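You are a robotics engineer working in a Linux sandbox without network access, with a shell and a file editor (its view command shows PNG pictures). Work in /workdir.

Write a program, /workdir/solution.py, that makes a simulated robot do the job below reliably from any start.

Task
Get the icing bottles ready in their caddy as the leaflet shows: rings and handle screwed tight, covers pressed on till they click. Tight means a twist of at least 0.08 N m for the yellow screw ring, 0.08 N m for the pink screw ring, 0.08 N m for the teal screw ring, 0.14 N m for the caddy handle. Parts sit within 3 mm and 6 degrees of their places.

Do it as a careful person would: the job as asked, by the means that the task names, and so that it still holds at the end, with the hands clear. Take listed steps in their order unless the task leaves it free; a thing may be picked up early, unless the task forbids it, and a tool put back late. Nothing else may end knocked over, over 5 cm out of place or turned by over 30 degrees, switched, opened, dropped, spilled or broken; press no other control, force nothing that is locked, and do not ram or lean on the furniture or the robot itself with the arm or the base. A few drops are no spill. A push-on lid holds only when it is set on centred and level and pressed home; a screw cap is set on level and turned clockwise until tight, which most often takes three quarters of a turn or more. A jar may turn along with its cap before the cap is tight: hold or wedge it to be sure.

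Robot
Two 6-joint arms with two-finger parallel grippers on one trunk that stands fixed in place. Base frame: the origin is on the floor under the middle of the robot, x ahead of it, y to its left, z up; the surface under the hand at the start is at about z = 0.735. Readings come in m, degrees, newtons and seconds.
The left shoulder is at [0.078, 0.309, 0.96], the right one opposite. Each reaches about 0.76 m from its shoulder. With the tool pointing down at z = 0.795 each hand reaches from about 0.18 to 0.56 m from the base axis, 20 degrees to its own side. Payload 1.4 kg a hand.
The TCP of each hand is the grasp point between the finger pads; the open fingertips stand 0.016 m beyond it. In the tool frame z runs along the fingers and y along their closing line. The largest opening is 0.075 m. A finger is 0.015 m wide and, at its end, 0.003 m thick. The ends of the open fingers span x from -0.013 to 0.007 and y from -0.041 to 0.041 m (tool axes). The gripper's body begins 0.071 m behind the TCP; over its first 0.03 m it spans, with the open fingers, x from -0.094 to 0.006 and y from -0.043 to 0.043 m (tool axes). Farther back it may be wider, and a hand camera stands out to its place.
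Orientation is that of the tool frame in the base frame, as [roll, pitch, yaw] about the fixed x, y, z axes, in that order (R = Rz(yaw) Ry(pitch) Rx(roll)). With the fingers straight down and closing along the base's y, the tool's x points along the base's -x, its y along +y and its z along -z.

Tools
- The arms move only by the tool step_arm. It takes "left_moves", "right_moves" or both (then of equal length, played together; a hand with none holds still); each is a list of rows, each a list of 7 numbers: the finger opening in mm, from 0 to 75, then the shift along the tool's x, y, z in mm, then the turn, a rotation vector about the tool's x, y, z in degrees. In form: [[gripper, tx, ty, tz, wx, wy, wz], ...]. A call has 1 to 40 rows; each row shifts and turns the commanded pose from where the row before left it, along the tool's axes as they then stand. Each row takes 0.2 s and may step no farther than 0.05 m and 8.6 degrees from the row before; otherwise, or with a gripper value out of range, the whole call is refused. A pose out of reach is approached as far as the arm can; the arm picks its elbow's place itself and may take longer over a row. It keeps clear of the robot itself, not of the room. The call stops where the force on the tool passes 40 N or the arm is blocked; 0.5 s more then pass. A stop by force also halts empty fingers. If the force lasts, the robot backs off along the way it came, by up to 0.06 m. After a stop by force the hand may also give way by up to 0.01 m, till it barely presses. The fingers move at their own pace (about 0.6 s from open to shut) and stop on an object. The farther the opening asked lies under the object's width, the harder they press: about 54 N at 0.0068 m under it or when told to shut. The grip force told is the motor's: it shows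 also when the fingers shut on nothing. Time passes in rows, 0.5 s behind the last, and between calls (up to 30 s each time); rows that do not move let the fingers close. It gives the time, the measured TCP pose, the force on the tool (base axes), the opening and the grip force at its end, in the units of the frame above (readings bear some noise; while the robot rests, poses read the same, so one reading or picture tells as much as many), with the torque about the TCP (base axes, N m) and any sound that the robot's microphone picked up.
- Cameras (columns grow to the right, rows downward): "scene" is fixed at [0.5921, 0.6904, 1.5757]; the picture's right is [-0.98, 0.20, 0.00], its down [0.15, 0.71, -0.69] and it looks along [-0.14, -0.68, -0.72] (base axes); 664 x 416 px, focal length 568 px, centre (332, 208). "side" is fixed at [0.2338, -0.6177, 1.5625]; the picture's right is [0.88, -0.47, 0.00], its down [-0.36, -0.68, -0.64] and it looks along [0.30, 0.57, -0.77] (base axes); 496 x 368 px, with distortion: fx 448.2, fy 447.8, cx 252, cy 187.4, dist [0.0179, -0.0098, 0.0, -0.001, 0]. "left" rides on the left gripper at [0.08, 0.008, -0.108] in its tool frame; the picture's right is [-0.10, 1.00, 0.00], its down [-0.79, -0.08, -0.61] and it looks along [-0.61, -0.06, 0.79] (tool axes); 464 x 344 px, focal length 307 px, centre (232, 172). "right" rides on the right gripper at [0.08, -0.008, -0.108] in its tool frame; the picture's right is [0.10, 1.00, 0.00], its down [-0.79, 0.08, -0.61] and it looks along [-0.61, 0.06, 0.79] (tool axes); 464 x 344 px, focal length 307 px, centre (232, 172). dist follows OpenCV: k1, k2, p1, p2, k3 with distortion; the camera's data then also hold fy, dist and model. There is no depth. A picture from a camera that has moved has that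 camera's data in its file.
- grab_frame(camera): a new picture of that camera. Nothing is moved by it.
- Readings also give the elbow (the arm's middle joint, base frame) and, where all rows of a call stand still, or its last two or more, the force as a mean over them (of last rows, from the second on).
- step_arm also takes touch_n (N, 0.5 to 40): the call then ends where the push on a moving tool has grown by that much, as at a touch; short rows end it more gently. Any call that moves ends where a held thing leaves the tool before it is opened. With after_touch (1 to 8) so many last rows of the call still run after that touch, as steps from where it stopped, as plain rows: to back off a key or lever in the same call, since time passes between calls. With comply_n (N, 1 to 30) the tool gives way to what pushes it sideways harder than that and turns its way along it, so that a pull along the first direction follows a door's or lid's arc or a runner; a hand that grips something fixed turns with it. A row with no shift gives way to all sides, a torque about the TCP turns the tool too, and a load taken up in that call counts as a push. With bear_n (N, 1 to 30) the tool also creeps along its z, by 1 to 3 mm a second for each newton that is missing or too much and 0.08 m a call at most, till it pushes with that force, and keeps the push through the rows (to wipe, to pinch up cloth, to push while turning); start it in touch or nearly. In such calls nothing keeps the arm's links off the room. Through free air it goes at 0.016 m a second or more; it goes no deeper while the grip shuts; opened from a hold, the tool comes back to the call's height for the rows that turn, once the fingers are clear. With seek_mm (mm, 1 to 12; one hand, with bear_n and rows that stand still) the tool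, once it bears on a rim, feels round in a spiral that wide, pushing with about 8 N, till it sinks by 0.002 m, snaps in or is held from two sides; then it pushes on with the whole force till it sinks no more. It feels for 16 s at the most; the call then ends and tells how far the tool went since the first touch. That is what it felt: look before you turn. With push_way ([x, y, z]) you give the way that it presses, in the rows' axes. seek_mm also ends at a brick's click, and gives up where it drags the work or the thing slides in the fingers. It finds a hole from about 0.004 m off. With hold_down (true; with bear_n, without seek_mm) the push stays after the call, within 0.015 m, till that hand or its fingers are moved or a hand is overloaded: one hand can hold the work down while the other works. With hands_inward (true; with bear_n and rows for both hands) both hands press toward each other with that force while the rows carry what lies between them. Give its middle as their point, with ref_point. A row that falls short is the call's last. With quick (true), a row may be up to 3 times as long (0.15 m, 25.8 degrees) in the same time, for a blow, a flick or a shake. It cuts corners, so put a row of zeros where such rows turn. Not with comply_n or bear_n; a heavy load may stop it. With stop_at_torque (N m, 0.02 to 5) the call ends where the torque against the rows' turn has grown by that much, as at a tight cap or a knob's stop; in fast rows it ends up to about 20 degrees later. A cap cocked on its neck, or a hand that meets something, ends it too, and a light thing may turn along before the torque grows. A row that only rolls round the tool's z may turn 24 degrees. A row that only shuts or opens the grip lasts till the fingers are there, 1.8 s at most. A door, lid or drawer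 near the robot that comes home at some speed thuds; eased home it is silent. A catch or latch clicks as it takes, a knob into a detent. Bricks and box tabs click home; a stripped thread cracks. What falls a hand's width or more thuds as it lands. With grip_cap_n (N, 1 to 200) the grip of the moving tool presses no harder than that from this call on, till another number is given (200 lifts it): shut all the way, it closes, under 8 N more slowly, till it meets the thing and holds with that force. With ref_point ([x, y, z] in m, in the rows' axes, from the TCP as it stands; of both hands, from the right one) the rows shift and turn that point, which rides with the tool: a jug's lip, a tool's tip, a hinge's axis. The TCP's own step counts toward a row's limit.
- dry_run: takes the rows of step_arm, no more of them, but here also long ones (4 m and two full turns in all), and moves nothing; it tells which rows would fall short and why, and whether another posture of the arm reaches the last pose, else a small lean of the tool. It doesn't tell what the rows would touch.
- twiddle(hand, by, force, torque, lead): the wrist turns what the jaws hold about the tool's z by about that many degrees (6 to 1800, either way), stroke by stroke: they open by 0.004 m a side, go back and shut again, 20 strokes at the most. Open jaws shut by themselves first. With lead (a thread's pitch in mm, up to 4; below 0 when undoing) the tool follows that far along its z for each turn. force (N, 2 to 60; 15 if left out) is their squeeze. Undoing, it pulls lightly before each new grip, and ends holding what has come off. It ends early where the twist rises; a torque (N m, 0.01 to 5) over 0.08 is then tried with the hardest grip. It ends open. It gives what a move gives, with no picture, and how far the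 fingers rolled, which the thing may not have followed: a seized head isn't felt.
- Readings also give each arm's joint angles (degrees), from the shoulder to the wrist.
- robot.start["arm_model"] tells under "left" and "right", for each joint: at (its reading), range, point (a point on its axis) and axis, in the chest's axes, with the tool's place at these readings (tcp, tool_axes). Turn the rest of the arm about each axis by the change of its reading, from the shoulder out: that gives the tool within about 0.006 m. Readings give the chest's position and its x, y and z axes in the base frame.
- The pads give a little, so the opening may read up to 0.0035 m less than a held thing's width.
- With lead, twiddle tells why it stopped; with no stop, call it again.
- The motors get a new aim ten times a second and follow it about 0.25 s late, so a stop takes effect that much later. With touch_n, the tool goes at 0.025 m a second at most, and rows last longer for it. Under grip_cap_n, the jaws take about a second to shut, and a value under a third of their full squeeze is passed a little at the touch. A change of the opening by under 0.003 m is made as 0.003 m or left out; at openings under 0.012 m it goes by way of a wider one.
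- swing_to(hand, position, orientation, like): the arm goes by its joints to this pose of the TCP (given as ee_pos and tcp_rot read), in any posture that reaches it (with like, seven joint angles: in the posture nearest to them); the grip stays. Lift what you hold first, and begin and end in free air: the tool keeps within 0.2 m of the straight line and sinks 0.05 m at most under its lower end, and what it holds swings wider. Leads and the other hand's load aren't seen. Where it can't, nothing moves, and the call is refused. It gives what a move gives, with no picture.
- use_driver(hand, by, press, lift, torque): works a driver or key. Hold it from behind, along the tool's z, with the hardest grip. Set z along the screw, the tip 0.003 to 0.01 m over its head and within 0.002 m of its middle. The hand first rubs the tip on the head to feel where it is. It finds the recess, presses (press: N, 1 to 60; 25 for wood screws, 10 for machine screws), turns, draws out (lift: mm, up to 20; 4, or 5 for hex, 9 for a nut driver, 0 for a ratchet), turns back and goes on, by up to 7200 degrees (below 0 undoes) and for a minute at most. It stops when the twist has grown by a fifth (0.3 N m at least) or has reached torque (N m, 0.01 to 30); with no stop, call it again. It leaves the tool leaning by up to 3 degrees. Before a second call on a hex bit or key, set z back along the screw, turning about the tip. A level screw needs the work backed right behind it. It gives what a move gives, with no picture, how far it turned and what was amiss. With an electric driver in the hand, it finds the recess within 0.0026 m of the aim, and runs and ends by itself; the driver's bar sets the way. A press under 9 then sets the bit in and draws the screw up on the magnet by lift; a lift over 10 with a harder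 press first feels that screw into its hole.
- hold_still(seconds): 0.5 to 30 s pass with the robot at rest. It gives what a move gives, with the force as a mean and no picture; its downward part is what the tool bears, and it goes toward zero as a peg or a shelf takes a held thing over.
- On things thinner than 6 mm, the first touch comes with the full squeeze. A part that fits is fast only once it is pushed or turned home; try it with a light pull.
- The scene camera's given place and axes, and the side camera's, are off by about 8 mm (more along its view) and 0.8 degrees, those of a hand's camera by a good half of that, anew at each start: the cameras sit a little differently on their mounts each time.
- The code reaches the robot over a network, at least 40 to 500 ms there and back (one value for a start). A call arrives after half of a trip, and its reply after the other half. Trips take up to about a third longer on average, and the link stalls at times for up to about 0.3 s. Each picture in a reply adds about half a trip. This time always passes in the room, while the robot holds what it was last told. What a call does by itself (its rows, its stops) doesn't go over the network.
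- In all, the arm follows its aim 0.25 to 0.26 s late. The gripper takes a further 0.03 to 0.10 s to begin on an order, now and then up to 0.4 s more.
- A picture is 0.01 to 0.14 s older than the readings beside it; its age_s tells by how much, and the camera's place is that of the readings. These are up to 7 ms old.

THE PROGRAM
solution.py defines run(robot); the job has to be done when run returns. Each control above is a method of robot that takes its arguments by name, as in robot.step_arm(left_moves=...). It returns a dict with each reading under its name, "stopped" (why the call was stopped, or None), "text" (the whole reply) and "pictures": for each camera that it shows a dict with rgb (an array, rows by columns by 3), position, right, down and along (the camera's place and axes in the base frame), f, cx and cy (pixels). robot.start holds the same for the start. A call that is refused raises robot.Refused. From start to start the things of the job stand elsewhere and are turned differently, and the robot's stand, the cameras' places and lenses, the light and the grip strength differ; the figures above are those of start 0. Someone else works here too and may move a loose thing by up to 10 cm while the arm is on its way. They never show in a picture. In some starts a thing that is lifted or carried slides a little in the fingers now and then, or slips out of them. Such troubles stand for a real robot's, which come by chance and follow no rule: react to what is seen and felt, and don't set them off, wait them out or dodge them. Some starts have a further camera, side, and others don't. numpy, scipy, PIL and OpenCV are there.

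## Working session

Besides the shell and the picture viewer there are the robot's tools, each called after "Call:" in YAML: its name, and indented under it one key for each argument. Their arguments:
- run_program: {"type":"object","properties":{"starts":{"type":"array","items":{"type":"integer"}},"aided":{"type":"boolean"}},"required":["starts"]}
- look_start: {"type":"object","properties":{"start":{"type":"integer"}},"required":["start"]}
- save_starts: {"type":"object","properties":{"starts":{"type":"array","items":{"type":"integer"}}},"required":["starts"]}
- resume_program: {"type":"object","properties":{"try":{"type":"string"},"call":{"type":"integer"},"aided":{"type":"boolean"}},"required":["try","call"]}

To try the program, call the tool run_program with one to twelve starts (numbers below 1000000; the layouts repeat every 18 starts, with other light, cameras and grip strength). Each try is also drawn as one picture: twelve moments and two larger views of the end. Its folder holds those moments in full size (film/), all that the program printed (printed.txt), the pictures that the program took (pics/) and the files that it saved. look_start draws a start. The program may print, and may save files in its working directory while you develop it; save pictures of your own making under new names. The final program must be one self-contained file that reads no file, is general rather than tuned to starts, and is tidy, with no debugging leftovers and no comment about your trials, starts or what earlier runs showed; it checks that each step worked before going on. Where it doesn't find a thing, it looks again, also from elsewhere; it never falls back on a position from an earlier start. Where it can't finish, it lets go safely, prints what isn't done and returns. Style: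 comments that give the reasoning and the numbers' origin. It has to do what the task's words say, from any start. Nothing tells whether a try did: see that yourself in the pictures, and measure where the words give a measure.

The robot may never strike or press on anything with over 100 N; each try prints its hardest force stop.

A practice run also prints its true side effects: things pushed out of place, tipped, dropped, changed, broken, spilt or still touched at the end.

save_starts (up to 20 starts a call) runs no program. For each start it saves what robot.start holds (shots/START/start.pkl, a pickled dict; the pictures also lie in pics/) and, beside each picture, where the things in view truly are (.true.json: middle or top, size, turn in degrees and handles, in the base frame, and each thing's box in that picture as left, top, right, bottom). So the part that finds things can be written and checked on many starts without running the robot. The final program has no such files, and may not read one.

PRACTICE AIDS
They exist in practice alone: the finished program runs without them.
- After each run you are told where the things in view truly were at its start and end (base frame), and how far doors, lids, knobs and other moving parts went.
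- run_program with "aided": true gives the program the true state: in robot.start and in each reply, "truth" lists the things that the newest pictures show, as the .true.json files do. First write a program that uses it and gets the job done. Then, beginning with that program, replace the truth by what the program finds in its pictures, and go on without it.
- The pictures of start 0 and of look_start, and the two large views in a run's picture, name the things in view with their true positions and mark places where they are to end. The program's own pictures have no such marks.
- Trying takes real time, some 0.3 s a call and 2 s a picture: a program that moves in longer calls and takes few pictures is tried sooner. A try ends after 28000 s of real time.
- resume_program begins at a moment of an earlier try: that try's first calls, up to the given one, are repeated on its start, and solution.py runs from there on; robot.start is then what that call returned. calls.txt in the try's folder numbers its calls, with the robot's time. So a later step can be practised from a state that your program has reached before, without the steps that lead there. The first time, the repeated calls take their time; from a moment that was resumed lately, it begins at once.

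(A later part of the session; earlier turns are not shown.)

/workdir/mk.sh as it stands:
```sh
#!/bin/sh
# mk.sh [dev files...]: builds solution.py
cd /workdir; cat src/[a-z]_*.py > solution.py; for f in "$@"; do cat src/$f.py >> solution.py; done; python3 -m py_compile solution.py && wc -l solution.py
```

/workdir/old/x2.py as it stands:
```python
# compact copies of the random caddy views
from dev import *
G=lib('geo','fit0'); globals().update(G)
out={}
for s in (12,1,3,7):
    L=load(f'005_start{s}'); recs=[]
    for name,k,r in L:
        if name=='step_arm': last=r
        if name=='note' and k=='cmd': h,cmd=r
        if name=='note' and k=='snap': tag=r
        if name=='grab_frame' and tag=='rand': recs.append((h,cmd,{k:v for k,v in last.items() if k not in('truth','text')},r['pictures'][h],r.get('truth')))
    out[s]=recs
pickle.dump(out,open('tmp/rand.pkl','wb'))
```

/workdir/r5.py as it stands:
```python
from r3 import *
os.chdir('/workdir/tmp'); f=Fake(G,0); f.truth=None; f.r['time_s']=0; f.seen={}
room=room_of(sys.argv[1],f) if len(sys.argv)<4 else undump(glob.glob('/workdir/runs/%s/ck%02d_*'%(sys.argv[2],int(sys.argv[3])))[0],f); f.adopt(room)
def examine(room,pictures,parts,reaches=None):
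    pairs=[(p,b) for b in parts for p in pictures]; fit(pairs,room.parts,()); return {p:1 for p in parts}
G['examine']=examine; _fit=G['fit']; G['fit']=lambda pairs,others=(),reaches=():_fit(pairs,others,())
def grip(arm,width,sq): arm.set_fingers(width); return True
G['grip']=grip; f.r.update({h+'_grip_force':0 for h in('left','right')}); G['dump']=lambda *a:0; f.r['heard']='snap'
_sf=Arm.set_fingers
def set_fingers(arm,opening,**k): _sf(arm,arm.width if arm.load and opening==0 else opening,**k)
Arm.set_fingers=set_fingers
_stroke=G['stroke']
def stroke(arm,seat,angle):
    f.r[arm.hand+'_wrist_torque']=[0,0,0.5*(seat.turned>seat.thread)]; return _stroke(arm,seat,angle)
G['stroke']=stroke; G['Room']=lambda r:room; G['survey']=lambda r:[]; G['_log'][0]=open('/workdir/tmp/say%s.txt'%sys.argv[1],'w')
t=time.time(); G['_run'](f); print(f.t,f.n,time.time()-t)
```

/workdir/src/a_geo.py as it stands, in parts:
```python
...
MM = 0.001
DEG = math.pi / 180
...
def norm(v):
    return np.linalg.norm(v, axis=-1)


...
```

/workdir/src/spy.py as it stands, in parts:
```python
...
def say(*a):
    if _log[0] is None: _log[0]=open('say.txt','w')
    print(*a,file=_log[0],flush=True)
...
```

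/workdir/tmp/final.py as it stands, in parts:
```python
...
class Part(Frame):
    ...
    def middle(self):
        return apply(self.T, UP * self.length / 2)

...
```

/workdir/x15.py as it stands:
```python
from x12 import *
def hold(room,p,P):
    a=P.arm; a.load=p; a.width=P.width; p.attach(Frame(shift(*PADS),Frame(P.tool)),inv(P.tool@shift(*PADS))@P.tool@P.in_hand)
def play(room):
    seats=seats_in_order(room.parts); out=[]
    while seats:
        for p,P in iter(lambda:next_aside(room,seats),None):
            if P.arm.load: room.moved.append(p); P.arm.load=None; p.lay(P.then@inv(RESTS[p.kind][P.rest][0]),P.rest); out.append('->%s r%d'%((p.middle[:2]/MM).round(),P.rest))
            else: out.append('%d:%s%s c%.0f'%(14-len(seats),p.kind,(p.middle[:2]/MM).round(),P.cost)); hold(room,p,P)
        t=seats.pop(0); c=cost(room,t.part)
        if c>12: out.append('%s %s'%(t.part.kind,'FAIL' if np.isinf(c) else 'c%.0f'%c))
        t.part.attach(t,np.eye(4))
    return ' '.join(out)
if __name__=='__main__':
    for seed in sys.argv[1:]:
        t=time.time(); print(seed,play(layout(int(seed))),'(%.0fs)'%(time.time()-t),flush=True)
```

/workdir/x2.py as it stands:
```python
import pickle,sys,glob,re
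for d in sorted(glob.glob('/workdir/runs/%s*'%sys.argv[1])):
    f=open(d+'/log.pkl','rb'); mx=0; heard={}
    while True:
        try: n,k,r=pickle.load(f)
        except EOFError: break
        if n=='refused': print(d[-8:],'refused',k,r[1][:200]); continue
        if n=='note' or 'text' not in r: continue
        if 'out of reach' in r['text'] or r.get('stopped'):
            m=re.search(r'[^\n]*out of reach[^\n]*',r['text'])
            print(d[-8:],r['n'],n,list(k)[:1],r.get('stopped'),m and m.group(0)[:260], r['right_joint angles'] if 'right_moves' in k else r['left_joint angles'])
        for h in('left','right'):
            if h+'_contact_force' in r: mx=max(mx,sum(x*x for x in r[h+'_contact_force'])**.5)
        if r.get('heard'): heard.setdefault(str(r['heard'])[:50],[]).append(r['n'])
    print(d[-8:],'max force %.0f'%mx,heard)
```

```bash
cd /workdir; S=$(cat tmp/bad_seeds.txt | tr '\n' ' '); A=$(echo $S | cut -d' ' -f1-20); B=$(echo $S | cut -d' ' -f21-40); (timeout 1500 python3 x15.py $A > tmp/e_a.txt 2>&1 &); timeout 570 python3 x15.py $B > tmp/e_b.txt 2>&1; cat tmp/e_a.txt tmp/e_b.txt
```

```text
146  (7s)
148 ring c12 (24s)
232 handle c14 (15s)
256  (9s)
304  (8s)
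308 0:nozzle[681.0  29.0] c24 ->[330.0 -60.0] r0 (13s)
312  (9s)
376 ring c14 (26s)
38 0:bottle[731.0 130.0] c14 ->[ 360.0 -180.0] r0 ring c14 (27s)
398 0:nozzle[689.0  32.0] c26 ->[330.0 -60.0] r0 (14s)
400 nozzle FAIL (17s)
418  (7s)
436 nozzle c12 (17s)
447  (8s)
448 bottle FAIL (8s)
454 cover FAIL (20s)
470 0:ring[699.0  21.0] c26 ->[ 330.0 -150.0] r0 (29s)
472  (7s)
574 ring c12 (21s)
580 nozzle FAIL (16s)
603 ring c12 (23s)
628  (8s)
70  (8s)
704  (8s)
718  (7s)
722 bottle c13 (8s)
736  (8s)
742 ring c13 (23s)
76 nozzle c12 cover FAIL (30s)
760 nozzle FAIL (14s)
826 cover FAIL (22s)
886 0:handle[717.0 222.0] c9 ->[424.0  32.0] r0 nozzle c13 (25s)
902  (7s)
916 ring FAIL (21s)
94  (11s)
958  (6s)
976  (6s)
992 nozzle FAIL (13s)
```

```bash
cd /workdir; cat > src/exp9.py <<'E'
_START=int(_os.getcwd().split('start')[-1]) if 'start' in _os.getcwd() else 1
_itw=in_the_way
def _reach(p): return min(norm(p.middle[:2]-(0.06,v)) for v in(.3,-.3))
def in_the_way(room,seats):
    if not hasattr(room,'forced'):
        room.forced=[max((p for p in room.parts if p.kind==k),key=_reach) for k in('bottle','nozzle','ring','cover','handle')]
    for p in room.forced:
        if p not in room.moved and p.rest is not None: yield p
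    yield from _itw(room,seats)
_fg=first_grips
def first_grips(room,part,holds,but=()):
    g,sq=_fg(room,part,holds,but)
    if _START%3 and part in getattr(room,'forced',()) and part not in room.moved and not any(a.bad_goals[2:] for a in room.arms):
        lean=np.arccos(-g.tools[:,Z,Z])
        g.cost=g.cost+np.where(holds.shaky[g.hold]&(lean>55*DEG),-25,0)
    return g,sq
_pu=pick_up
def pick_up(room,part,plan):
    say('  (shaky %s, reach %.0f)'%(plan.shaky,_reach(part)/MM)); _pu(room,part,plan)
E
./mk.sh spy exp9 go; cat replay.py | head -30; sed -i 's/G=lib(.spy.,.go.)/G=lib("spy",*os.environ.get("EXP","").split(),"go")/' r2.py; EXP=exp9 timeout 500 python3 r5.py 2; grep -E "aside|shaky|^pick|TROUB" tmp/say2.txt | head -50
```

```text
2559 solution.py
from fake import *
class Replay:
    """answers with a run's logged replies; strict=False lets the arguments differ"""
    class Refused(Exception): pass
    class End(BaseException): pass
    def __init__(s,run,skip=0):
        s.run=run; s.L=[x for x in load(run) if x[0]!='note']; s.start=s.last=with_rgb(run,s.L[0][2]); s.i=skip; s.truth=s.start.get('truth'); s.off=None
    @property
    def n(s): return s.i
    def note(s,*a): pass
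    def __getattr__(s,name):
        if name.startswith('_'): raise AttributeError(name)
        def call(**k):
            s.i+=1
            if s.i>=len(s.L): raise s.End('log ends')
            n,a,r=s.L[s.i]
            if n=='refused': raise s.Refused(r[1])
            if n!=name or set(a)!=set(k): raise s.End(f'call {s.i}: {name} {list(k)} but logged {n} {list(a)}')
            if 'time_s' in r: s.last=r
            if name=='grab_frame' and r.get('truth'): s.truth=r['truth']
            return with_rgb(s.run,r)
        return call
Done: every part is in its place, screwed tight or clicked on.
2422.199999999993 867 117.49872207641602
  aside teal bottle [620.5 192.1 785.8] [ 420.0 -120.0  735.0]
  (shaky True, reach 571)
pick teal bottle left lean 56 cost -4.5 rest 0
  aside teal bottle [625.3 191.6 844.2] [ 420.0 -120.0  735.0]
  aside nozzle [381.4 -10.0 751.8] [ 360.0 -360.0  735.0]
  (shaky True, reach 433)
pick nozzle right lean 56 cost -1.0 rest 0
  aside nozzle [381.4 -10.6 801.2] [ 360.0 -360.0  735.0]
  aside teal ring [ 732.6 -206.9  743.0] [ 480.0 -300.0  735.0]
  (shaky True, reach 679)
pick teal ring right lean 56 cost -0.1 rest 0
  aside teal ring [ 732.5 -206.8  791.4] [ 480.0 -300.0  735.0]
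  aside cover [726.3  48.3 745.4] [362.0 -71.2 747.1]
  (shaky True, reach 712)
pick cover left lean 55 cost -5.7 rest 0
  aside cover [725.7  47.7 793.5] [362.0 -71.2 747.1]
  aside handle [625.4 324.7 746.9] [574.2 356.6 742.9]
  (shaky False, reach 566)
pick handle left lean 20 cost 5.3 rest 0
  aside handle [627.2 324.8 799.0] [574.2 356.6 742.9]
  (shaky False, reach 319)
pick pink bottle left lean 32 cost 2.0 rest None
  (shaky False, reach 427)
pick yellow bottle left lean 12 cost 0.9 rest None
  (shaky False, reach 406)
pick teal bottle right lean 24 cost 1.3 rest None
  (shaky False, reach 306)
pick nozzle right lean 40 cost 2.6 rest None
  (shaky False, reach 393)
pick nozzle left lean 8 cost 0.9 rest None
  (shaky False, reach 412)
pick nozzle left lean 24 cost 1.3 rest None
  (shaky False, reach 324)
pick pink ring left lean 40 cost 2.4 rest None
  (shaky False, reach 548)
pick yellow ring right lean 36 cost 2.1 rest None
  (shaky False, reach 419)
pick teal ring right lean 28 cost 1.3 rest None
  (shaky False, reach 386)
pick cover right lean 33 cost 4.4 rest None
  (shaky False, reach 437)
pick cover right lean 5 cost 6.1 rest 0
  (shaky False, reach 271)
pick cover right lean 33 cost 3.2 rest None
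  (shaky False, reach 334)
pick cover right lean 33 cost 3.1 rest None
  (shaky False, reach 531)
pick handle left lean 10 cost 5.4 rest None
  (shaky False, reach 380)
pick brush left lean 8 cost 1.1 rest None
```

Call:
run_program:
  starts: [500,501,502,503,504,505,506,507,508,509,510,511]
  aided: true

```text
start 500: the program ran to its end; ended at 2916 s after 1243 calls; force stops 0; side effects: none; picture: runs/023_start500/film.png
truly, at the start (base frame, m): bottle caddy middle [0.489, 0.088, 0.756], turned -94.0 degrees; yellow icing bottle middle [0.395, 0.232, 0.786], turned -71.0 degrees; piping nozzle middle [0.44, 0.341, 0.752], turned 3.0 degrees; pink icing bottle middle [0.611, 0.275, 0.786], turned -30.0 degrees; piping nozzle middle [0.698, 0.168, 0.752], turned 93.0 degrees; teal icing bottle middle [0.423, 0.462, 0.786], turned -63.0 degrees; piping nozzle middle [0.515, 0.342, 0.752], turned -100.0 degrees; nozzle brush middle [0.391, 0.395, 0.796], turned -90.0 degrees; yellow screw ring middle [0.587, -0.054, 0.743], turned 96.0 degrees; nozzle cover middle [0.309, 0.132, 0.746], turned -161.0 degrees; pink screw ring middle [0.472, -0.163, 0.743], turned 149.0 degrees; nozzle cover middle [0.671, -0.144, 0.746], turned -164.0 degrees; teal screw ring middle [0.415, -0.238, 0.743], turned -4.0 degrees; nozzle cover middle [0.413, -0.046, 0.746], turned 145.0 degrees; caddy handle middle [0.309, 0.261, 0.747], turned 72.0 degrees; white guide ring middle [0.385, -0.32, 0.743], turned -90.0 degrees
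truly, at the end (base frame, m): bottle caddy middle [0.489, 0.089, 0.756], turned -94.0 degrees; yellow icing bottle middle [0.466, 0.135, 0.794], turned -96.0 degrees; piping nozzle middle [0.46, 0.045, 0.854], turned -45.0 degrees; pink icing bottle middle [0.54, 0.085, 0.794], turned 174.0 degrees; piping nozzle middle [0.466, 0.135, 0.854], turned -142.0 degrees; teal icing bottle middle [0.46, 0.045, 0.794], turned 84.0 degrees; piping nozzle middle [0.54, 0.085, 0.854], turned 70.0 degrees; nozzle brush middle [0.421, 0.093, 0.799], turned 26.0 degrees; yellow screw ring middle [0.466, 0.135, 0.834], turned -63.0 degrees; nozzle cover middle [0.46, 0.045, 0.858], turned 120.0 degrees; pink screw ring middle [0.54, 0.085, 0.834], turned -61.0 degrees; nozzle cover middle [0.54, 0.085, 0.858], turned 66.0 degrees; teal screw ring middle [0.46, 0.045, 0.834], turned 61.0 degrees; nozzle cover middle [0.466, 0.135, 0.858], turned 105.0 degrees; caddy handle middle [0.489, 0.089, 0.847], turned -169.0 degrees; white guide ring middle [0.385, -0.32, 0.743], turned -90.0 degrees
Done: every part is in its place, screwed tight or clicked on.

start 501: the program ran to its end; ended at 2944 s after 1249 calls; force stops 0; side effects: none; picture: runs/023_start501/film.png
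truly, at the start (base frame, m): bottle caddy middle [0.49, -0.065, 0.756], turned -90.0 degrees; yellow icing bottle middle [0.51, 0.231, 0.786], turned 29.0 degrees; piping nozzle middle [0.434, -0.282, 0.752], turned 115.0 degrees; pink icing bottle middle [0.67, 0.104, 0.786], turned -40.0 degrees; piping nozzle middle [0.495, -0.411, 0.752], turned 42.0 degrees; teal icing bottle middle [0.587, -0.275, 0.786], turned -176.0 degrees; piping nozzle middle [0.33, -0.184, 0.752], turned -121.0 degrees; nozzle brush middle [0.391, 0.195, 0.796], turned -90.0 degrees; yellow screw ring middle [0.63, -0.015, 0.743], turned 123.0 degrees; nozzle cover middle [0.427, -0.356, 0.746], turned -93.0 degrees; pink screw ring middle [0.587, -0.4, 0.743], turned -103.0 degrees; nozzle cover middle [0.339, -0.288, 0.746], turned -167.0 degrees; teal screw ring middle [0.42, -0.2, 0.743], turned 137.0 degrees; nozzle cover middle [0.642, -0.091, 0.746], turned 160.0 degrees; caddy handle middle [0.298, -0.011, 0.742], turned 112.0 degrees; white guide ring middle [0.385, -0.52, 0.743], turned -90.0 degrees
truly, at the end (base frame, m): bottle caddy middle [0.49, -0.065, 0.756], turned -90.0 degrees; yellow icing bottle middle [0.465, -0.02, 0.794], turned -3.0 degrees; piping nozzle middle [0.465, -0.019, 0.854], turned 163.0 degrees; pink icing bottle middle [0.542, -0.065, 0.794], turned -1.0 degrees; piping nozzle middle [0.464, -0.109, 0.854], turned -106.0 degrees; teal icing bottle middle [0.464, -0.11, 0.794], turned 178.0 degrees; piping nozzle middle [0.543, -0.065, 0.854], turned 42.0 degrees; nozzle brush middle [0.423, -0.064, 0.799], turned 30.0 degrees; yellow screw ring middle [0.465, -0.02, 0.834], turned -121.0 degrees; nozzle cover middle [0.464, -0.109, 0.858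], turned -171.0 degrees; pink screw ring middle [0.542, -0.065, 0.834], turned 54.0 degrees; nozzle cover middle [0.465, -0.019, 0.858], turned 83.0 degrees; teal screw ring middle [0.464, -0.11, 0.834], turned -16.0 degrees; nozzle cover middle [0.543, -0.065, 0.858], turned 0.0 degrees; caddy handle middle [0.49, -0.065, 0.847], turned -73.0 degrees; white guide ring middle [0.385, -0.52, 0.743], turned -90.0 degrees
Done: every part is in its place, screwed tight or clicked on.

start 502: the program ran to its end; ended at 3128 s after 1429 calls; force stops 0; side effects: none; picture: runs/023_start502/film.png
truly, at the start (base frame, m): bottle caddy middle [0.531, 0.04, 0.756], turned -89.0 degrees; yellow icing bottle middle [0.547, 0.326, 0.786], turned -106.0 degrees; piping nozzle middle [0.486, 0.184, 0.752], turned 165.0 degrees; pink icing bottle middle [0.43, 0.236, 0.786], turned -104.0 degrees; piping nozzle middle [0.672, -0.16, 0.752], turned -109.0 degrees; teal icing bottle middle [0.379, -0.042, 0.786], turned -58.0 degrees; piping nozzle middle [0.693, 0.089, 0.752], turned -73.0 degrees; nozzle brush middle [0.441, 0.295, 0.796], turned -90.0 degrees; yellow screw ring middle [0.406, -0.189, 0.743], turned 159.0 degrees; nozzle cover middle [0.552, -0.346, 0.746], turned 117.0 degrees; pink screw ring middle [0.566, -0.169, 0.743], turned 172.0 degrees; nozzle cover middle [0.402, -0.357, 0.746], turned 173.0 degrees; teal screw ring middle [0.392, -0.119, 0.743], turned 138.0 degrees; nozzle cover middle [0.512, -0.19, 0.746], turned -171.0 degrees; caddy handle middle [0.653, 0.276, 0.747], turned -51.0 degrees; white guide ring middle [0.435, -0.42, 0.743], turned -90.0 degrees
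truly, at the end (base frame, m): bottle caddy middle [0.531, 0.04, 0.756], turned -89.0 degrees; yellow icing bottle middle [0.504, 0.084, 0.794], turned 179.0 degrees; pink icing bottle middle [0.583, 0.041, 0.794], turned 179.0 degrees; piping nozzle middle [0.504, 0.084, 0.854], turned -71.0 degrees; teal icing bottle middle [0.506, -0.006, 0.794], turned 1.0 degrees; piping nozzle middle [0.507, -0.006, 0.854], turned 29.0 degrees; nozzle brush middle [0.463, 0.039, 0.799], turned -129.0 degrees; yellow screw ring middle [0.504, 0.084, 0.834], turned -35.0 degrees; nozzle cover middle [0.504, 0.084, 0.858], turned 108.0 degrees; pink screw ring middle [0.583, 0.041, 0.834], turned -112.0 degrees; nozzle cover middle [0.583, 0.041, 0.858], turned 131.0 degrees; teal screw ring middle [0.506, -0.006, 0.834], turned -83.0 degrees; nozzle cover middle [0.507, -0.006, 0.858], turned 152.0 degrees; caddy handle middle [0.531, 0.04, 0.847], turned -91.0 degrees; white guide ring middle [0.435, -0.42, 0.743], turned -90.0 degrees; purple wave ring middle [0.5, -0.485, 0.743], turned -90.0 degrees
Done: every part is in its place, screwed tight or clicked on.

start 503: the program ran to its end; ended at 2971 s after 1222 calls; force stops 0; side effects: none; picture: runs/023_start503/film.png
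truly, at the start (base frame, m): bottle caddy middle [0.507, -0.068, 0.756], turned -93.0 degrees; yellow icing bottle middle [0.695, 0.172, 0.786], turned -143.0 degrees; piping nozzle middle [0.384, -0.285, 0.752], turned -82.0 degrees; pink icing bottle middle [0.486, 0.077, 0.786], turned -83.0 degrees; piping nozzle middle [0.516, -0.31, 0.752], turned 55.0 degrees; teal icing bottle middle [0.29, -0.082, 0.786], turned 35.0 degrees; piping nozzle middle [0.386, -0.412, 0.752], turned 16.0 degrees; nozzle brush middle [0.341, 0.195, 0.796], turned -90.0 degrees; yellow screw ring middle [0.273, 0.009, 0.743], turned -168.0 degrees; nozzle cover middle [0.462, -0.208, 0.746], turned -115.0 degrees; pink screw ring middle [0.491, -0.439, 0.743], turned 73.0 degrees; nozzle cover middle [0.564, -0.223, 0.746], turned 156.0 degrees; teal screw ring middle [0.352, -0.206, 0.743], turned 167.0 degrees; nozzle cover middle [0.317, -0.378, 0.746], turned -169.0 degrees; caddy handle middle [0.524, 0.209, 0.747], turned 6.0 degrees; black spacer middle [0.45, -0.5, 0.743], turned -90.0 degrees
truly, at the end (base frame, m): bottle caddy middle [0.507, -0.068, 0.756], turned -93.0 degrees; yellow icing bottle middle [0.484, -0.021, 0.794], turned 84.0 degrees; piping nozzle middle [0.478, -0.112, 0.854], turned -126.0 degrees; pink icing bottle middle [0.559, -0.071, 0.794], turned -95.0 degrees; piping nozzle middle [0.559, -0.071, 0.854], turned 167.0 degrees; teal icing bottle middle [0.478, -0.111, 0.794], turned -94.0 degrees; piping nozzle middle [0.484, -0.022, 0.854], turned 103.0 degrees; nozzle brush middle [0.439, -0.064, 0.799], turned 36.0 degrees; yellow screw ring middle [0.484, -0.021, 0.834], turned -106.0 degrees; nozzle cover middle [0.484, -0.022,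 0.858], turned 56.0 degrees; pink screw ring middle [0.559, -0.071, 0.834], turned -175.0 degrees; nozzle cover middle [0.478, -0.112, 0.858], turned 84.0 degrees; teal screw ring middle [0.478, -0.111, 0.834], turned -148.0 degrees; nozzle cover middle [0.559, -0.071, 0.858], turned 176.0 degrees; caddy handle middle [0.507, -0.068, 0.847], turned 151.0 degrees; white guide ring middle [0.335, -0.52, 0.743], turned -90.0 degrees
Done: every part is in its place, screwed tight or clicked on.

start 504: the program ran to its end; ended at 2781 s after 1223 calls; force stops 0; side effects: none; picture: runs/023_start504/film.png
truly, at the start (base frame, m): bottle caddy middle [0.49, 0.035, 0.756], turned -90.0 degrees; yellow icing bottle middle [0.538, 0.289, 0.786], turned -37.0 degrees; piping nozzle middle [0.662, -0.21, 0.752], turned 56.0 degrees; pink icing bottle middle [0.642, 0.082, 0.786], turned 37.0 degrees; piping nozzle middle [0.633, 0.207, 0.752], turned 69.0 degrees; teal icing bottle middle [0.454, 0.198, 0.786], turned 18.0 degrees; piping nozzle middle [0.712, -0.297, 0.752], turned 48.0 degrees; nozzle brush middle [0.391, 0.295, 0.796], turned -90.0 degrees; yellow screw ring middle [0.597, -0.165, 0.743], turned -16.0 degrees; nozzle cover middle [0.351, -0.11, 0.746], turned 19.0 degrees; pink screw ring middle [0.394, -0.316, 0.743], turned -30.0 degrees; nozzle cover middle [0.421, -0.244, 0.746], turned 32.0 degrees; teal screw ring middle [0.433, -0.163, 0.743], turned -159.0 degrees; nozzle cover middle [0.485, -0.286, 0.746], turned 154.0 degrees; caddy handle middle [0.307, 0.151, 0.746], turned -128.0 degrees; white guide ring middle [0.385, -0.42, 0.743], turned -90.0 degrees
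truly, at the end (base frame, m): bottle caddy middle [0.49, 0.035, 0.756], turned -90.0 degrees; yellow icing bottle middle [0.464, 0.08, 0.794], turned -2.0 degrees; piping nozzle middle [0.542, 0.035, 0.854], turned 96.0 degrees; pink icing bottle middle [0.542, 0.035, 0.794], turned 88.0 degrees; piping nozzle middle [0.464, 0.08, 0.854], turned 40.0 degrees; teal icing bottle middle [0.464, -0.01, 0.794], turned -2.0 degrees; piping nozzle middle [0.464, -0.01, 0.854], turned 73.0 degrees; nozzle brush middle [0.422, 0.036, 0.799], turned 38.0 degrees; yellow screw ring middle [0.464, 0.08, 0.834], turned -102.0 degrees; nozzle cover middle [0.542, 0.035, 0.858], turned 176.0 degrees; pink screw ring middle [0.542, 0.035, 0.834], turned 75.0 degrees; nozzle cover middle [0.464, -0.01, 0.858], turned 109.0 degrees; teal screw ring middle [0.464, -0.01, 0.834], turned -43.0 degrees; nozzle cover middle [0.464, 0.08, 0.858], turned 109.0 degrees; caddy handle middle [0.49, 0.035, 0.847], turned -178.0 degrees; white guide ring middle [0.385, -0.42, 0.743], turned -90.0 degrees
Done: every part is in its place, screwed tight or clicked on.

start 505: the program ran to its end; ended at 2815 s after 1226 calls; force stops 0; side effects: none; picture: runs/023_start505/film.png
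truly, at the start (base frame, m): bottle caddy middle [0.44, 0.035, 0.756], turned -90.0 degrees; yellow icing bottle middle [0.593, 0.101, 0.786], turned -18.0 degrees; piping nozzle middle [0.471, -0.196, 0.752], turned -153.0 degrees; pink icing bottle middle [0.424, -0.13, 0.786], turned -127.0 degrees; piping nozzle middle [0.239, -0.212, 0.752], turned -127.0 degrees; teal icing bottle middle [0.574, -0.069, 0.786], turned -88.0 degrees; piping nozzle middle [0.304, -0.107, 0.752], turned -91.0 degrees; nozzle brush middle [0.341, 0.295, 0.796], turned -90.0 degrees; yellow screw ring middle [0.296, 0.056, 0.743], turned 115.0 degrees; nozzle cover middle [0.471, -0.245, 0.746], turned -129.0 degrees; pink screw ring middle [0.35, -0.202, 0.743], turned -102.0 degrees; nozzle cover middle [0.263, -0.062, 0.746], turned 38.0 degrees; teal screw ring middle [0.395, -0.275, 0.743], turned -119.0 degrees; nozzle cover middle [0.54, -0.231, 0.746], turned 147.0 degrees; caddy handle middle [0.412, 0.2, 0.747], turned -8.0 degrees; white guide ring middle [0.335, -0.42, 0.743], turned -90.0 degrees
truly, at the end (base frame, m): bottle caddy middle [0.44, 0.035, 0.756], turned -90.0 degrees; yellow icing bottle middle [0.414, 0.08, 0.794], turned -2.0 degrees; piping nozzle middle [0.414, -0.009, 0.854], turned 166.0 degrees; pink icing bottle middle [0.492, 0.035, 0.794], turned 178.0 degrees; piping nozzle middle [0.415, 0.08, 0.854], turned -30.0 degrees; teal icing bottle middle [0.414, -0.01, 0.794], turned -2.0 degrees; piping nozzle middle [0.493, 0.035, 0.854], turned -73.0 degrees; nozzle brush middle [0.372, 0.035, 0.799], turned 27.0 degrees; yellow screw ring middle [0.414, 0.08, 0.834], turned 139.0 degrees; nozzle cover middle [0.414, -0.009, 0.858],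 turned -141.0 degrees; pink screw ring middle [0.492, 0.035, 0.834], turned 118.0 degrees; nozzle cover middle [0.493, 0.035, 0.858], turned -175.0 degrees; teal screw ring middle [0.414, -0.01, 0.834], turned 17.0 degrees; nozzle cover middle [0.415, 0.08, 0.858], turned 109.0 degrees; caddy handle middle [0.44, 0.035, 0.847], turned -173.0 degrees; white guide ring middle [0.335, -0.42, 0.743], turned -90.0 degrees
Done: every part is in its place, screwed tight or clicked on.

start 506: the program ran to its end; ended at 2776 s after 1145 calls; force stops 0; side effects: none; picture: runs/023_start506/film.png
truly, at the start (base frame, m): bottle caddy middle [0.54, 0.035, 0.756], turned -90.0 degrees; yellow icing bottle middle [0.469, 0.181, 0.786], turned -53.0 degrees; piping nozzle middle [0.339, 0.022, 0.752], turned 3.0 degrees; pink icing bottle middle [0.357, 0.185, 0.786], turned -158.0 degrees; piping nozzle middle [0.381, -0.01, 0.752], turned -84.0 degrees; teal icing bottle middle [0.62, 0.192, 0.786], turned 104.0 degrees; piping nozzle middle [0.389, 0.05, 0.752], turned 57.0 degrees; nozzle brush middle [0.441, 0.295, 0.796], turned -90.0 degrees; yellow screw ring middle [0.608, -0.296, 0.743], turned 62.0 degrees; nozzle cover middle [0.343, -0.121, 0.746], turned 36.0 degrees; pink screw ring middle [0.379, -0.242, 0.743], turned 173.0 degrees; nozzle cover middle [0.49, -0.232, 0.746], turned -112.0 degrees; teal screw ring middle [0.732, -0.207, 0.743], turned 177.0 degrees; nozzle cover middle [0.725, 0.048, 0.746], turned -112.0 degrees; caddy handle middle [0.625, 0.324, 0.746], turned 41.0 degrees; white guide ring middle [0.435, -0.42, 0.743], turned -90.0 degrees
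truly, at the end (base frame, m): bottle caddy middle [0.54, 0.035, 0.756], turned -90.0 degrees; yellow icing bottle middle [0.514, 0.08, 0.794], turned -93.0 degrees; piping nozzle middle [0.514, -0.01, 0.854], turned 24.0 degrees; pink icing bottle middle [0.592, 0.035, 0.794], turned 87.0 degrees; piping nozzle middle [0.514, 0.08, 0.854], turned -116.0 degrees; teal icing bottle middle [0.514, -0.01, 0.794], turned 88.0 degrees; piping nozzle middle [0.592, 0.035, 0.854], turned -6.0 degrees; nozzle brush middle [0.441, 0.295, 0.796], turned -90.0 degrees; yellow screw ring middle [0.514, 0.08, 0.834], turned -120.0 degrees; nozzle cover middle [0.343, -0.121, 0.746], turned 36.0 degrees; pink screw ring middle [0.592, 0.035, 0.834], turned -31.0 degrees; nozzle cover middle [0.49, -0.232, 0.746], turned -112.0 degrees; teal screw ring middle [0.514, -0.01, 0.834], turned -134.0 degrees; nozzle cover middle [0.737, 0.019, 0.746], turned -128.0 degrees; caddy handle middle [0.612, 0.263, 0.747], turned -166.0 degrees; white guide ring middle [0.435, -0.42, 0.743], turned -90.0 degrees
Not done: cover, cover, cover, handle, brush; no way was found to move the cover.

start 507: the program ran to its end; ended at 2927 s after 1201 calls; force stops 0; side effects: none; picture: runs/023_start507/film.png
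truly, at the start (base frame, m): bottle caddy middle [0.427, 0.005, 0.756], turned -85.0 degrees; yellow icing bottle middle [0.338, 0.195, 0.786], turned -12.0 degrees; piping nozzle middle [0.494, 0.18, 0.752], turned 108.0 degrees; pink icing bottle middle [0.271, 0.083, 0.786], turned 63.0 degrees; piping nozzle middle [0.519, -0.311, 0.752], turned 51.0 degrees; teal icing bottle middle [0.418, 0.198, 0.786], turned 119.0 degrees; piping nozzle middle [0.564, 0.107, 0.752], turned -172.0 degrees; nozzle brush middle [0.341, 0.295, 0.796], turned -90.0 degrees; yellow screw ring middle [0.496, -0.147, 0.743], turned 180.0 degrees; nozzle cover middle [0.608, -0.079, 0.746], turned -95.0 degrees; pink screw ring middle [0.307, -0.264, 0.743], turned -118.0 degrees; nozzle cover middle [0.413, -0.181, 0.746], turned 24.0 degrees; teal screw ring middle [0.283, -0.072, 0.743], turned -73.0 degrees; nozzle cover middle [0.361, -0.177, 0.746], turned -4.0 degrees; caddy handle middle [0.604, 0.203, 0.747], turned 119.0 degrees; white guide ring middle [0.335, -0.42, 0.743], turned -90.0 degrees
truly, at the end (base frame, m): bottle caddy middle [0.427, 0.006, 0.756], turned -86.0 degrees; yellow icing bottle middle [0.397, 0.049, 0.794], turned 3.0 degrees; piping nozzle middle [0.398, 0.05, 0.854], turned 92.0 degrees; pink icing bottle middle [0.479, 0.01, 0.794], turned -178.0 degrees; piping nozzle middle [0.479, 0.011, 0.854], turned -115.0 degrees; teal icing bottle middle [0.404, -0.041, 0.794], turned 2.0 degrees; piping nozzle middle [0.405, -0.04, 0.854], turned 61.0 degrees; nozzle brush middle [0.359, 0.001, 0.799], turned 43.0 degrees; yellow screw ring middle [0.397, 0.049, 0.834], turned 40.0 degrees; nozzle cover middle [0.479, 0.011, 0.858], turned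 -169.0 degrees; pink screw ring middle [0.479, 0.01, 0.834], turned -38.0 degrees; nozzle cover middle [0.405, -0.04, 0.858], turned 161.0 degrees; teal screw ring middle [0.404, -0.041, 0.834], turned -42.0 degrees; nozzle cover middle [0.398, 0.05, 0.858], turned 111.0 degrees; caddy handle middle [0.427, 0.006, 0.847], turned -103.0 degrees; white guide ring middle [0.335, -0.42, 0.743], turned -90.0 degrees
Done: every part is in its place, screwed tight or clicked on.

start 508: the program ran to its end; ended at 3227 s after 1424 calls; force stops 0; side effects: none; picture: runs/023_start508/film.png
truly, at the start (base frame, m): bottle caddy middle [0.595, -0.001, 0.756], turned -92.0 degrees; yellow icing bottle middle [0.401, 0.09, 0.786], turned -66.0 degrees; piping nozzle middle [0.603, -0.281, 0.752], turned -31.0 degrees; pink icing bottle middle [0.445, -0.101, 0.786], turned -140.0 degrees; piping nozzle middle [0.425, -0.328, 0.752], turned 168.0 degrees; teal icing bottle middle [0.749, -0.152, 0.786], turned -137.0 degrees; piping nozzle middle [0.412, -0.016, 0.752], turned -32.0 degrees; nozzle brush middle [0.491, 0.245, 0.796], turned -90.0 degrees; yellow screw ring middle [0.629, -0.214, 0.743], turned -88.0 degrees; nozzle cover middle [0.524, -0.364, 0.746], turned 9.0 degrees; pink screw ring middle [0.491, -0.243, 0.743], turned -85.0 degrees; nozzle cover middle [0.668, -0.13, 0.746], turned 179.0 degrees; teal screw ring middle [0.458, -0.385, 0.743], turned -147.0 degrees; nozzle cover middle [0.579, -0.351, 0.746], turned -4.0 degrees; caddy handle middle [0.597, 0.164, 0.747], turned 15.0 degrees; white guide ring middle [0.485, -0.47, 0.743], turned -90.0 degrees
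truly, at the end (base frame, m): bottle caddy middle [0.596, -0.001, 0.756], turned -93.0 degrees; yellow icing bottle middle [0.573, 0.046, 0.794], turned -6.0 degrees; piping nozzle middle [0.648, -0.003, 0.854], turned -60.0 degrees; pink icing bottle middle [0.648, -0.003, 0.794], turned -95.0 degrees; piping nozzle middle [0.573, 0.046, 0.854], turned 176.0 degrees; teal icing bottle middle [0.567, -0.044, 0.794], turned -95.0 degrees; piping nozzle middle [0.568, -0.044, 0.854], turned -51.0 degrees; nozzle brush middle [0.528, 0.004, 0.799], turned -133.0 degrees; yellow screw ring middle [0.573, 0.046, 0.834], turned 140.0 degrees; nozzle cover middle [0.573, 0.046, 0.858], turned 121.0 degrees; pink screw ring middle [0.648, -0.003, 0.834], turned 97.0 degrees; nozzle cover middle [0.568, -0.044, 0.858], turned 139.0 degrees; teal screw ring middle [0.567, -0.044, 0.834], turned -5.0 degrees; nozzle cover middle [0.648, -0.003, 0.858], turned 107.0 degrees; caddy handle middle [0.596, -0.001, 0.847], turned 165.0 degrees; white guide ring middle [0.485, -0.47, 0.743], turned -90.0 degrees
Done: every part is in its place, screwed tight or clicked on.

start 509: the program ran to its end; ended at 3156 s after 1233 calls; force stops 0; side effects: none; picture: runs/023_start509/film.png
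truly, at the start (base frame, m): bottle caddy middle [0.522, 0.12, 0.756], turned -84.0 degrees; yellow icing bottle middle [0.654, 0.314, 0.786], turned -9.0 degrees; piping nozzle middle [0.636, -0.086, 0.752], turned 26.0 degrees; pink icing bottle middle [0.336, 0.26, 0.786], turned 33.0 degrees; piping nozzle middle [0.311, 0.13, 0.752], turned 30.0 degrees; teal icing bottle middle [0.514, 0.27, 0.786], turned -67.0 degrees; piping nozzle middle [0.564, -0.203, 0.752], turned -117.0 degrees; nozzle brush middle [0.391, 0.345, 0.796], turned -90.0 degrees; yellow screw ring middle [0.662, -0.144, 0.743], turned -33.0 degrees; nozzle cover middle [0.339, -0.036, 0.746], turned -154.0 degrees; pink screw ring middle [0.317, -0.166, 0.743], turned 16.0 degrees; nozzle cover middle [0.475, -0.219, 0.746], turned -30.0 degrees; teal screw ring middle [0.514, -0.146, 0.743], turned -83.0 degrees; nozzle cover middle [0.491, -0.064, 0.746], turned 122.0 degrees; caddy handle middle [0.661, 0.128, 0.747], turned -92.0 degrees; white guide ring middle [0.385, -0.37, 0.743], turned -90.0 degrees
truly, at the end (base frame, m): bottle caddy middle [0.522, 0.12, 0.756], turned -84.0 degrees; yellow icing bottle middle [0.492, 0.162, 0.794], turned 4.0 degrees; piping nozzle middle [0.501, 0.073, 0.854], turned -39.0 degrees; pink icing bottle middle [0.574, 0.125, 0.794], turned -177.0 degrees; piping nozzle middle [0.575, 0.125, 0.854], turned 42.0 degrees; teal icing bottle middle [0.501, 0.073, 0.794], turned 4.0 degrees; piping nozzle middle [0.492, 0.163, 0.854], turned -104.0 degrees; nozzle brush middle [0.455, 0.114, 0.799], turned 134.0 degrees; yellow screw ring middle [0.492, 0.162, 0.834], turned 47.0 degrees; nozzle cover middle [0.575, 0.125, 0.858], turned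 2.0 degrees; pink screw ring middle [0.574, 0.125, 0.834], turned 177.0 degrees; nozzle cover middle [0.492, 0.163, 0.858], turned 150.0 degrees; teal screw ring middle [0.501, 0.073, 0.834], turned 39.0 degrees; nozzle cover middle [0.501, 0.073, 0.858], turned 126.0 degrees; caddy handle middle [0.522, 0.12, 0.847], turned -168.0 degrees; white guide ring middle [0.385, -0.37, 0.743], turned -90.0 degrees
Done: every part is in its place, screwed tight or clicked on.

start 510: the program ran to its end; ended at 3072 s after 1331 calls; force stops 0; side effects: none; picture: runs/023_start510/film.png
truly, at the start (base frame, m): bottle caddy middle [0.49, 0.135, 0.756], turned -90.0 degrees; yellow icing bottle middle [0.362, 0.307, 0.786], turned -86.0 degrees; piping nozzle middle [0.36, 0.251, 0.752], turned -171.0 degrees; pink icing bottle middle [0.296, 0.105, 0.786], turned -14.0 degrees; piping nozzle middle [0.628, -0.226, 0.752], turned 75.0 degrees; teal icing bottle middle [0.532, 0.324, 0.786], turned -82.0 degrees; piping nozzle middle [0.558, -0.249, 0.752], turned 122.0 degrees; nozzle brush middle [0.391, 0.395, 0.796], turned -90.0 degrees; yellow screw ring middle [0.355, 0.101, 0.743], turned -179.0 degrees; nozzle cover middle [0.624, 0.093, 0.746], turned 123.0 degrees; pink screw ring middle [0.535, -0.132, 0.743], turned -170.0 degrees; nozzle cover middle [0.477, -0.085, 0.746], turned -174.0 degrees; teal screw ring middle [0.304, -0.114, 0.743], turned -180.0 degrees; nozzle cover middle [0.356, -0.147, 0.746], turned 33.0 degrees; caddy handle middle [0.662, 0.201, 0.747], turned -58.0 degrees; white guide ring middle [0.385, -0.32, 0.743], turned -90.0 degrees
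truly, at the end (base frame, m): bottle caddy middle [0.49, 0.135, 0.756], turned -90.0 degrees; yellow icing bottle middle [0.464, 0.18, 0.794], turned 88.0 degrees; piping nozzle middle [0.542, 0.135, 0.854], turned 107.0 degrees; pink icing bottle middle [0.542, 0.135, 0.794], turned 178.0 degrees; piping nozzle middle [0.464, 0.181, 0.854], turned -169.0 degrees; teal icing bottle middle [0.464, 0.09, 0.794], turned 178.0 degrees; piping nozzle middle [0.464, 0.091, 0.854], turned 161.0 degrees; nozzle brush middle [0.422, 0.136, 0.799], turned 41.0 degrees; yellow screw ring middle [0.464, 0.18, 0.834], turned 147.0 degrees; nozzle cover middle [0.542, 0.135, 0.858], turned 179.0 degrees; pink screw ring middle [0.542, 0.135, 0.834], turned -5.0 degrees; nozzle cover middle [0.464, 0.181, 0.858], turned 110.0 degrees; teal screw ring middle [0.464, 0.09, 0.834], turned -45.0 degrees; nozzle cover middle [0.464, 0.091, 0.858], turned 129.0 degrees; caddy handle middle [0.49, 0.135, 0.847], turned -152.0 degrees; white guide ring middle [0.385, -0.32, 0.743], turned -90.0 degrees
Done: every part is in its place, screwed tight or clicked on.

start 511: the program ran to its end; ended at 2863 s after 1203 calls; force stops 0; side effects: none; picture: runs/023_start511/film.png
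truly, at the start (base frame, m): bottle caddy middle [0.44, -0.065, 0.756], turned -90.0 degrees; yellow icing bottle middle [0.566, 0.187, 0.786], turned 122.0 degrees; piping nozzle middle [0.629, -0.317, 0.752], turned 24.0 degrees; pink icing bottle middle [0.249, 0.113, 0.786], turned 38.0 degrees; piping nozzle middle [0.249, -0.358, 0.752], turned 115.0 degrees; teal icing bottle middle [0.448, 0.12, 0.786], turned 10.0 degrees; piping nozzle middle [0.48, -0.207, 0.752], turned -119.0 degrees; nozzle brush middle [0.341, 0.195, 0.796], turned -90.0 degrees; yellow screw ring middle [0.606, -0.041, 0.743], turned 67.0 degrees; nozzle cover middle [0.623, -0.14, 0.746], turned -5.0 degrees; pink screw ring middle [0.283, -0.157, 0.743], turned -71.0 degrees; nozzle cover middle [0.525, -0.271, 0.746], turned 85.0 degrees; teal screw ring middle [0.403, -0.301, 0.743], turned -116.0 degrees; nozzle cover middle [0.289, -0.235, 0.746], turned -154.0 degrees; caddy handle middle [0.35, 0.113, 0.747], turned -47.0 degrees; white guide ring middle [0.335, -0.52, 0.743], turned -90.0 degrees
truly, at the end (base frame, m): bottle caddy middle [0.44, -0.065, 0.756], turned -90.0 degrees; yellow icing bottle middle [0.414, -0.02, 0.794], turned 178.0 degrees; piping nozzle middle [0.414, -0.11, 0.854], turned 127.0 degrees; pink icing bottle middle [0.492, -0.065, 0.794], turned -2.0 degrees; piping nozzle middle [0.414, -0.02, 0.854], turned -40.0 degrees; teal icing bottle middle [0.414, -0.11, 0.794], turned 88.0 degrees; piping nozzle middle [0.491, -0.065, 0.854], turned -141.0 degrees; nozzle brush middle [0.372, -0.065, 0.799], turned 48.0 degrees; yellow screw ring middle [0.414, -0.02, 0.834], turned 167.0 degrees; nozzle cover middle [0.414, -0.11, 0.858],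 turned 125.0 degrees; pink screw ring middle [0.492, -0.065, 0.834], turned -33.0 degrees; nozzle cover middle [0.491, -0.065, 0.858], turned -172.0 degrees; teal screw ring middle [0.414, -0.11, 0.834], turned -59.0 degrees; nozzle cover middle [0.414, -0.02, 0.858], turned -34.0 degrees; caddy handle middle [0.44, -0.065, 0.847], turned -95.0 degrees; white guide ring middle [0.335, -0.52, 0.743], turned -90.0 degrees
Done: every part is in its place, screwed tight or clicked on.
```

```bash
cd /workdir; for s in 500 501 502 503 504 505 506 507 508 509 510 511; do echo "--- $s"; awk '/^== step/{st=$3" "$4" "$5} /TROUBLE|NO ENTRY|find |Traceback|Error/{print st,":",substr($0,1,170)}' runs/023_start$s/say.txt; done; python3 x2.py 023
```

```text
--- 500
8 teal ring : TROUBLE the teal ring is not where it was [None, None] [-47.0 -85.1   0.1] y0 t0 foot 0
8 teal ring :   find teal ring [('0.80', 0, array([ 461.0, -152.9,  742.9]))] [-47.0 -85.1   0.1] y0 t0 foot 0
11 cover t : TROUBLE the cover is not where it was [None, None] [-1.0  0.9 -0.4] y-161 t97 foot -2
11 cover t :   find cover [('0.66', 0, array([308.8, 133.4, 745.3])), ('0.05', 1, array([ 374.7, -313.2,  750.5])), ('0.02', 1, array([547.0, 156.8, 750.5]))] [-1.0  0.9 -0.4] y-161 t
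--- 501
0 pink bottle :   NO ENTRY
1 yellow bottle : TROUBLE the handle is not where it was [None, None] [0.1 0.2 0.1] y29 t0 foot 0
1 yellow bottle :   find handle [('0.28', 0, array([295.7,  -7.4, 746.8])), ('0.04', 0, array([ 247.6, -137.9,  746.9])), ('0.03', 0, array([248.4,  60.1, 747.1]))] [0.3 0.8 4.6] y112 t91 
10 cover t : TROUBLE the cover is not where it was [None, None] [-43.1 -71.4  -0.6] y-167 t97 foot -7
10 cover t :   find cover [('0.50', 0, array([ 382.9, -216.3,  745.2])), ('0.00', 0, array([ 231.6, -270.9,  745.2])), ('0.00', 0, array([ 212.5, -262.0,  745.2]))] [-43.1 -71.4  -0.6
11 cover t : TROUBLE the cover is not where it was [None, None] [ 0.8 -0.1 -0.7] y-93 t97 foot -2
11 cover t :   find cover [('0.59', 0, array([ 429.6, -356.1,  745.3])), ('0.01', 0, array([ 239.8, -400.6,  745.2])), ('0.01', 0, array([ 394.8, -521.3,  745.2]))] [ 0.8 -0.1 -0.7] y
--- 502
2 yellow bottle :   NO ENTRY
2 yellow bottle :   NO ENTRY
2 yellow bottle :   NO ENTRY
2 yellow bottle :   NO ENTRY
2 yellow bottle :   NO ENTRY
2 yellow bottle :   NO ENTRY
2 yellow bottle : TROUBLE the yellow bottle did not go in [None, None] [-1.0 -0.8  2.2] y-179 t2 foot 43
--- 503
--- 504
6 pink ring : TROUBLE the fingers did not get round the pink ring [None, None] [ 0.1  0.1 -0.6] y-80 t0 foot 100
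--- 505
0 pink bottle : TROUBLE the yellow ring is not where it was ['stopped in row 6 (right hand): the held thing left the tool; the commanded pose is now the measured one', 'stopped in row 6 
0 pink bottle :   find yellow ring [('0.63', 1, array([316.0,   8.6, 742.8]))] [-17.8  45.6   0.0] y-102 t180 foot 0
7 yellow ring : TROUBLE the yellow ring is not where it was [None, None] [-38.1  -6.0  -0.8] y10 t90 foot -4
7 yellow ring :   find yellow ring [('0.65', 2, array([ 336.4, -231.7,  751.2]))] [-39.1  -6.0  -0.8] y10 t90 foot -3
--- 506
0 pink bottle : TROUBLE the left arm was stopped on its way: stopped in row 7 (left hand): the held thing left the tool; the commanded pose is now the measured one ['stopped in row 7 (le
0 pink bottle :   find teal bottle [('0.40', 1, array([533.7, 188.6, 756.8]))] [89.6  1.9 29.0] y90 t90 foot 0
0 pink bottle : TROUBLE the cover is not where it was [None, None] [ 0.2  0.2 -0.0] y-158 t0 foot 0
0 pink bottle :   find cover [('0.10', 0, array([ 442.0, -435.7,  745.2])), ('0.10', 1, array([ 443.6, -410.3,  750.5])), ('0.02', 0, array([469.5, 125.7, 745.2]))] [-15.4  30.9  -0.8] y
0 pink bottle :   find cover [('0.51', 0, array([738.5,  18.1, 745.3])), ('0.13', 0, array([ 442.2, -431.8,  745.1])), ('0.10', 1, array([ 444.9, -410.9,  750.5]))] [-15.4  30.9  -0.8] y
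0 pink bottle : TROUBLE the left arm was stopped on its way: stopped in row 6 (left hand): the held thing left the tool; the commanded pose is now the measured one ['stopped in row 6 (le
0 pink bottle :   find pink bottle [('0.53', 1, array([370.2, 233.0, 756.8])), ('0.09', 0, array([370.7, 234.9, 786.0]))] [ -4.9 -48.1  29.0] y-162 t90 foot 0
0 pink bottle : TROUBLE the pink bottle is not where it was ['stopped in row 6 (left hand): the held thing left the tool; the commanded pose is now the measured one', 'stopped in row 6 (
0 pink bottle :   find pink bottle [('0.51', 1, array([381.8, 235.1, 757.1])), ('0.08', 0, array([388.5, 225.3, 786.0]))] [-3.6 -2.1 29.0] y-163 t90 foot 0
3 nozzle t :   NO ENTRY
5 nozzle t :   NO ENTRY
8 teal ring : TROUBLE the teal ring is not where it was [None, None] [-97.0   5.8   0.0] y150 t0 foot 0
8 teal ring :   find teal ring [('0.82', 0, array([519.8, -93.9, 742.9])), ('0.00', 1, array([837.1, -60.7, 743.0]))] [-97.0   5.8   0.0] y150 t0 foot 0
9 cover t : TROUBLE no way was found to move the cover [None, None] [ 1.5 -0.9 -0.7] y-128 t97 foot -7
9 cover t : TROUBLE no way was found to move the cover [None, None] [ 1.5 -0.9 -0.7] y-128 t97 foot -7
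9 cover t : TROUBLE no way was found to move the cover [None, None] [ 1.5 -0.9 -0.7] y-128 t97 foot -7
9 cover t : TROUBLE no way was found to move the cover [None, None] [ 1.5 -0.9 -0.7] y-128 t97 foot -7
9 cover t : TROUBLE no way was found to move the cover [None, None] [ 1.5 -0.9 -0.7] y-128 t97 foot -7
9 cover t : TROUBLE no way was found to move the cover [None, None] [ 1.5 -0.9 -0.7] y-128 t97 foot -7
9 cover t : TROUBLE no way was found to move the cover [None, None] [ 1.5 -0.9 -0.7] y-128 t97 foot -7
9 cover t : TROUBLE no way was found to move the cover [None, None] [ 1.5 -0.9 -0.7] y-128 t97 foot -7
9 cover t : TROUBLE no way was found to move the cover [None, None] [ 1.5 -0.9 -0.7] y-128 t97 foot -7
9 cover t : TROUBLE no way was found to move the cover [None, None] [ 1.5 -0.9 -0.7] y-128 t97 foot -7
9 cover t : Traceback (most recent call last):
--- 507
--- 508
--- 509
3 nozzle t :   NO ENTRY
12 handle t : TROUBLE the handle is not where it was [None, None] [-0.2  0.1 -0.0] y161 t87 foot -11
12 handle t :   find handle [('0.69', 0, array([372.2, 128.6, 746.9])), ('0.07', 0, array([642.8,  87.2, 746.9])), ('0.04', 0, array([732.7, 168.9, 746.9]))] [-0.2  0.1 -0.0] y161 t87 
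--- 510
13 brush t :   NO ENTRY
13 brush t :   NO ENTRY
13 brush t :   NO ENTRY
--- 511
12 handle t :   NO ENTRY
start500 max force 10 {'snap': [953, 1009, 1060]}
start501 max force 7 {'snap': [944, 1000, 1049]}
start502 max force 7 {'snap': [1126, 1162, 1219]}
start503 max force 6 {'snap': [939, 978, 1038]}
start504 max force 7 {'snap': [939, 994, 1031]}
start505 172 step_arm ['right_moves'] stopped in row 6 (right hand): the held thing left the tool; the commanded pose is now the measured one None [41.1, 30.2, 0.0, 118.6, 1.2, 38.9, -56.4]
start505 max force 7 {'snap': [926, 987, 1024]}
start506 147 step_arm ['left_moves'] stopped in row 7 (left hand): the held thing left the tool; the commanded pose is now the measured one None [-0.4, 63.3, 0.0, 29.3, 66.6, 37.1, -65.3]
start506 281 step_arm ['left_moves'] stopped in row 6 (left hand): the held thing left the tool; the commanded pose is now the measured one None [13.5, -0.4, 0.0, 119.3, 39.2, 65.3, -49.9]
start506 302 step_arm ['left_moves'] stopped in row 6 (left hand): the held thing left the tool; the commanded pose is now the measured one None [-4.0, 15.9, 0.0, 133.6, 16.6, 50.0, -71.0]
start506 max force 6 {}
start507 995 step_arm ['right_moves'] stopped in row 8 (right hand): the arm was blocked; the commanded pose is now the measured one right hand out of reach, approached as far as the arm can: row 7 (row 7: the arm would meet the robot's body; short by 0.003 m and 1.0 degrees) [55.4, 23.0, 0.0, 130.2, -37.4, 116.4, 17.0]
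start507 max force 6 {'snap': [925, 960, 995]}
start508 max force 7 {'snap': [1071, 1131, 1189]}
start509 max force 14 {'snap': [924, 959, 1018]}
start510 max force 8 {'snap': [970, 1004, 1062]}
start511 max force 5 {'snap': [922, 959, 994]}
```

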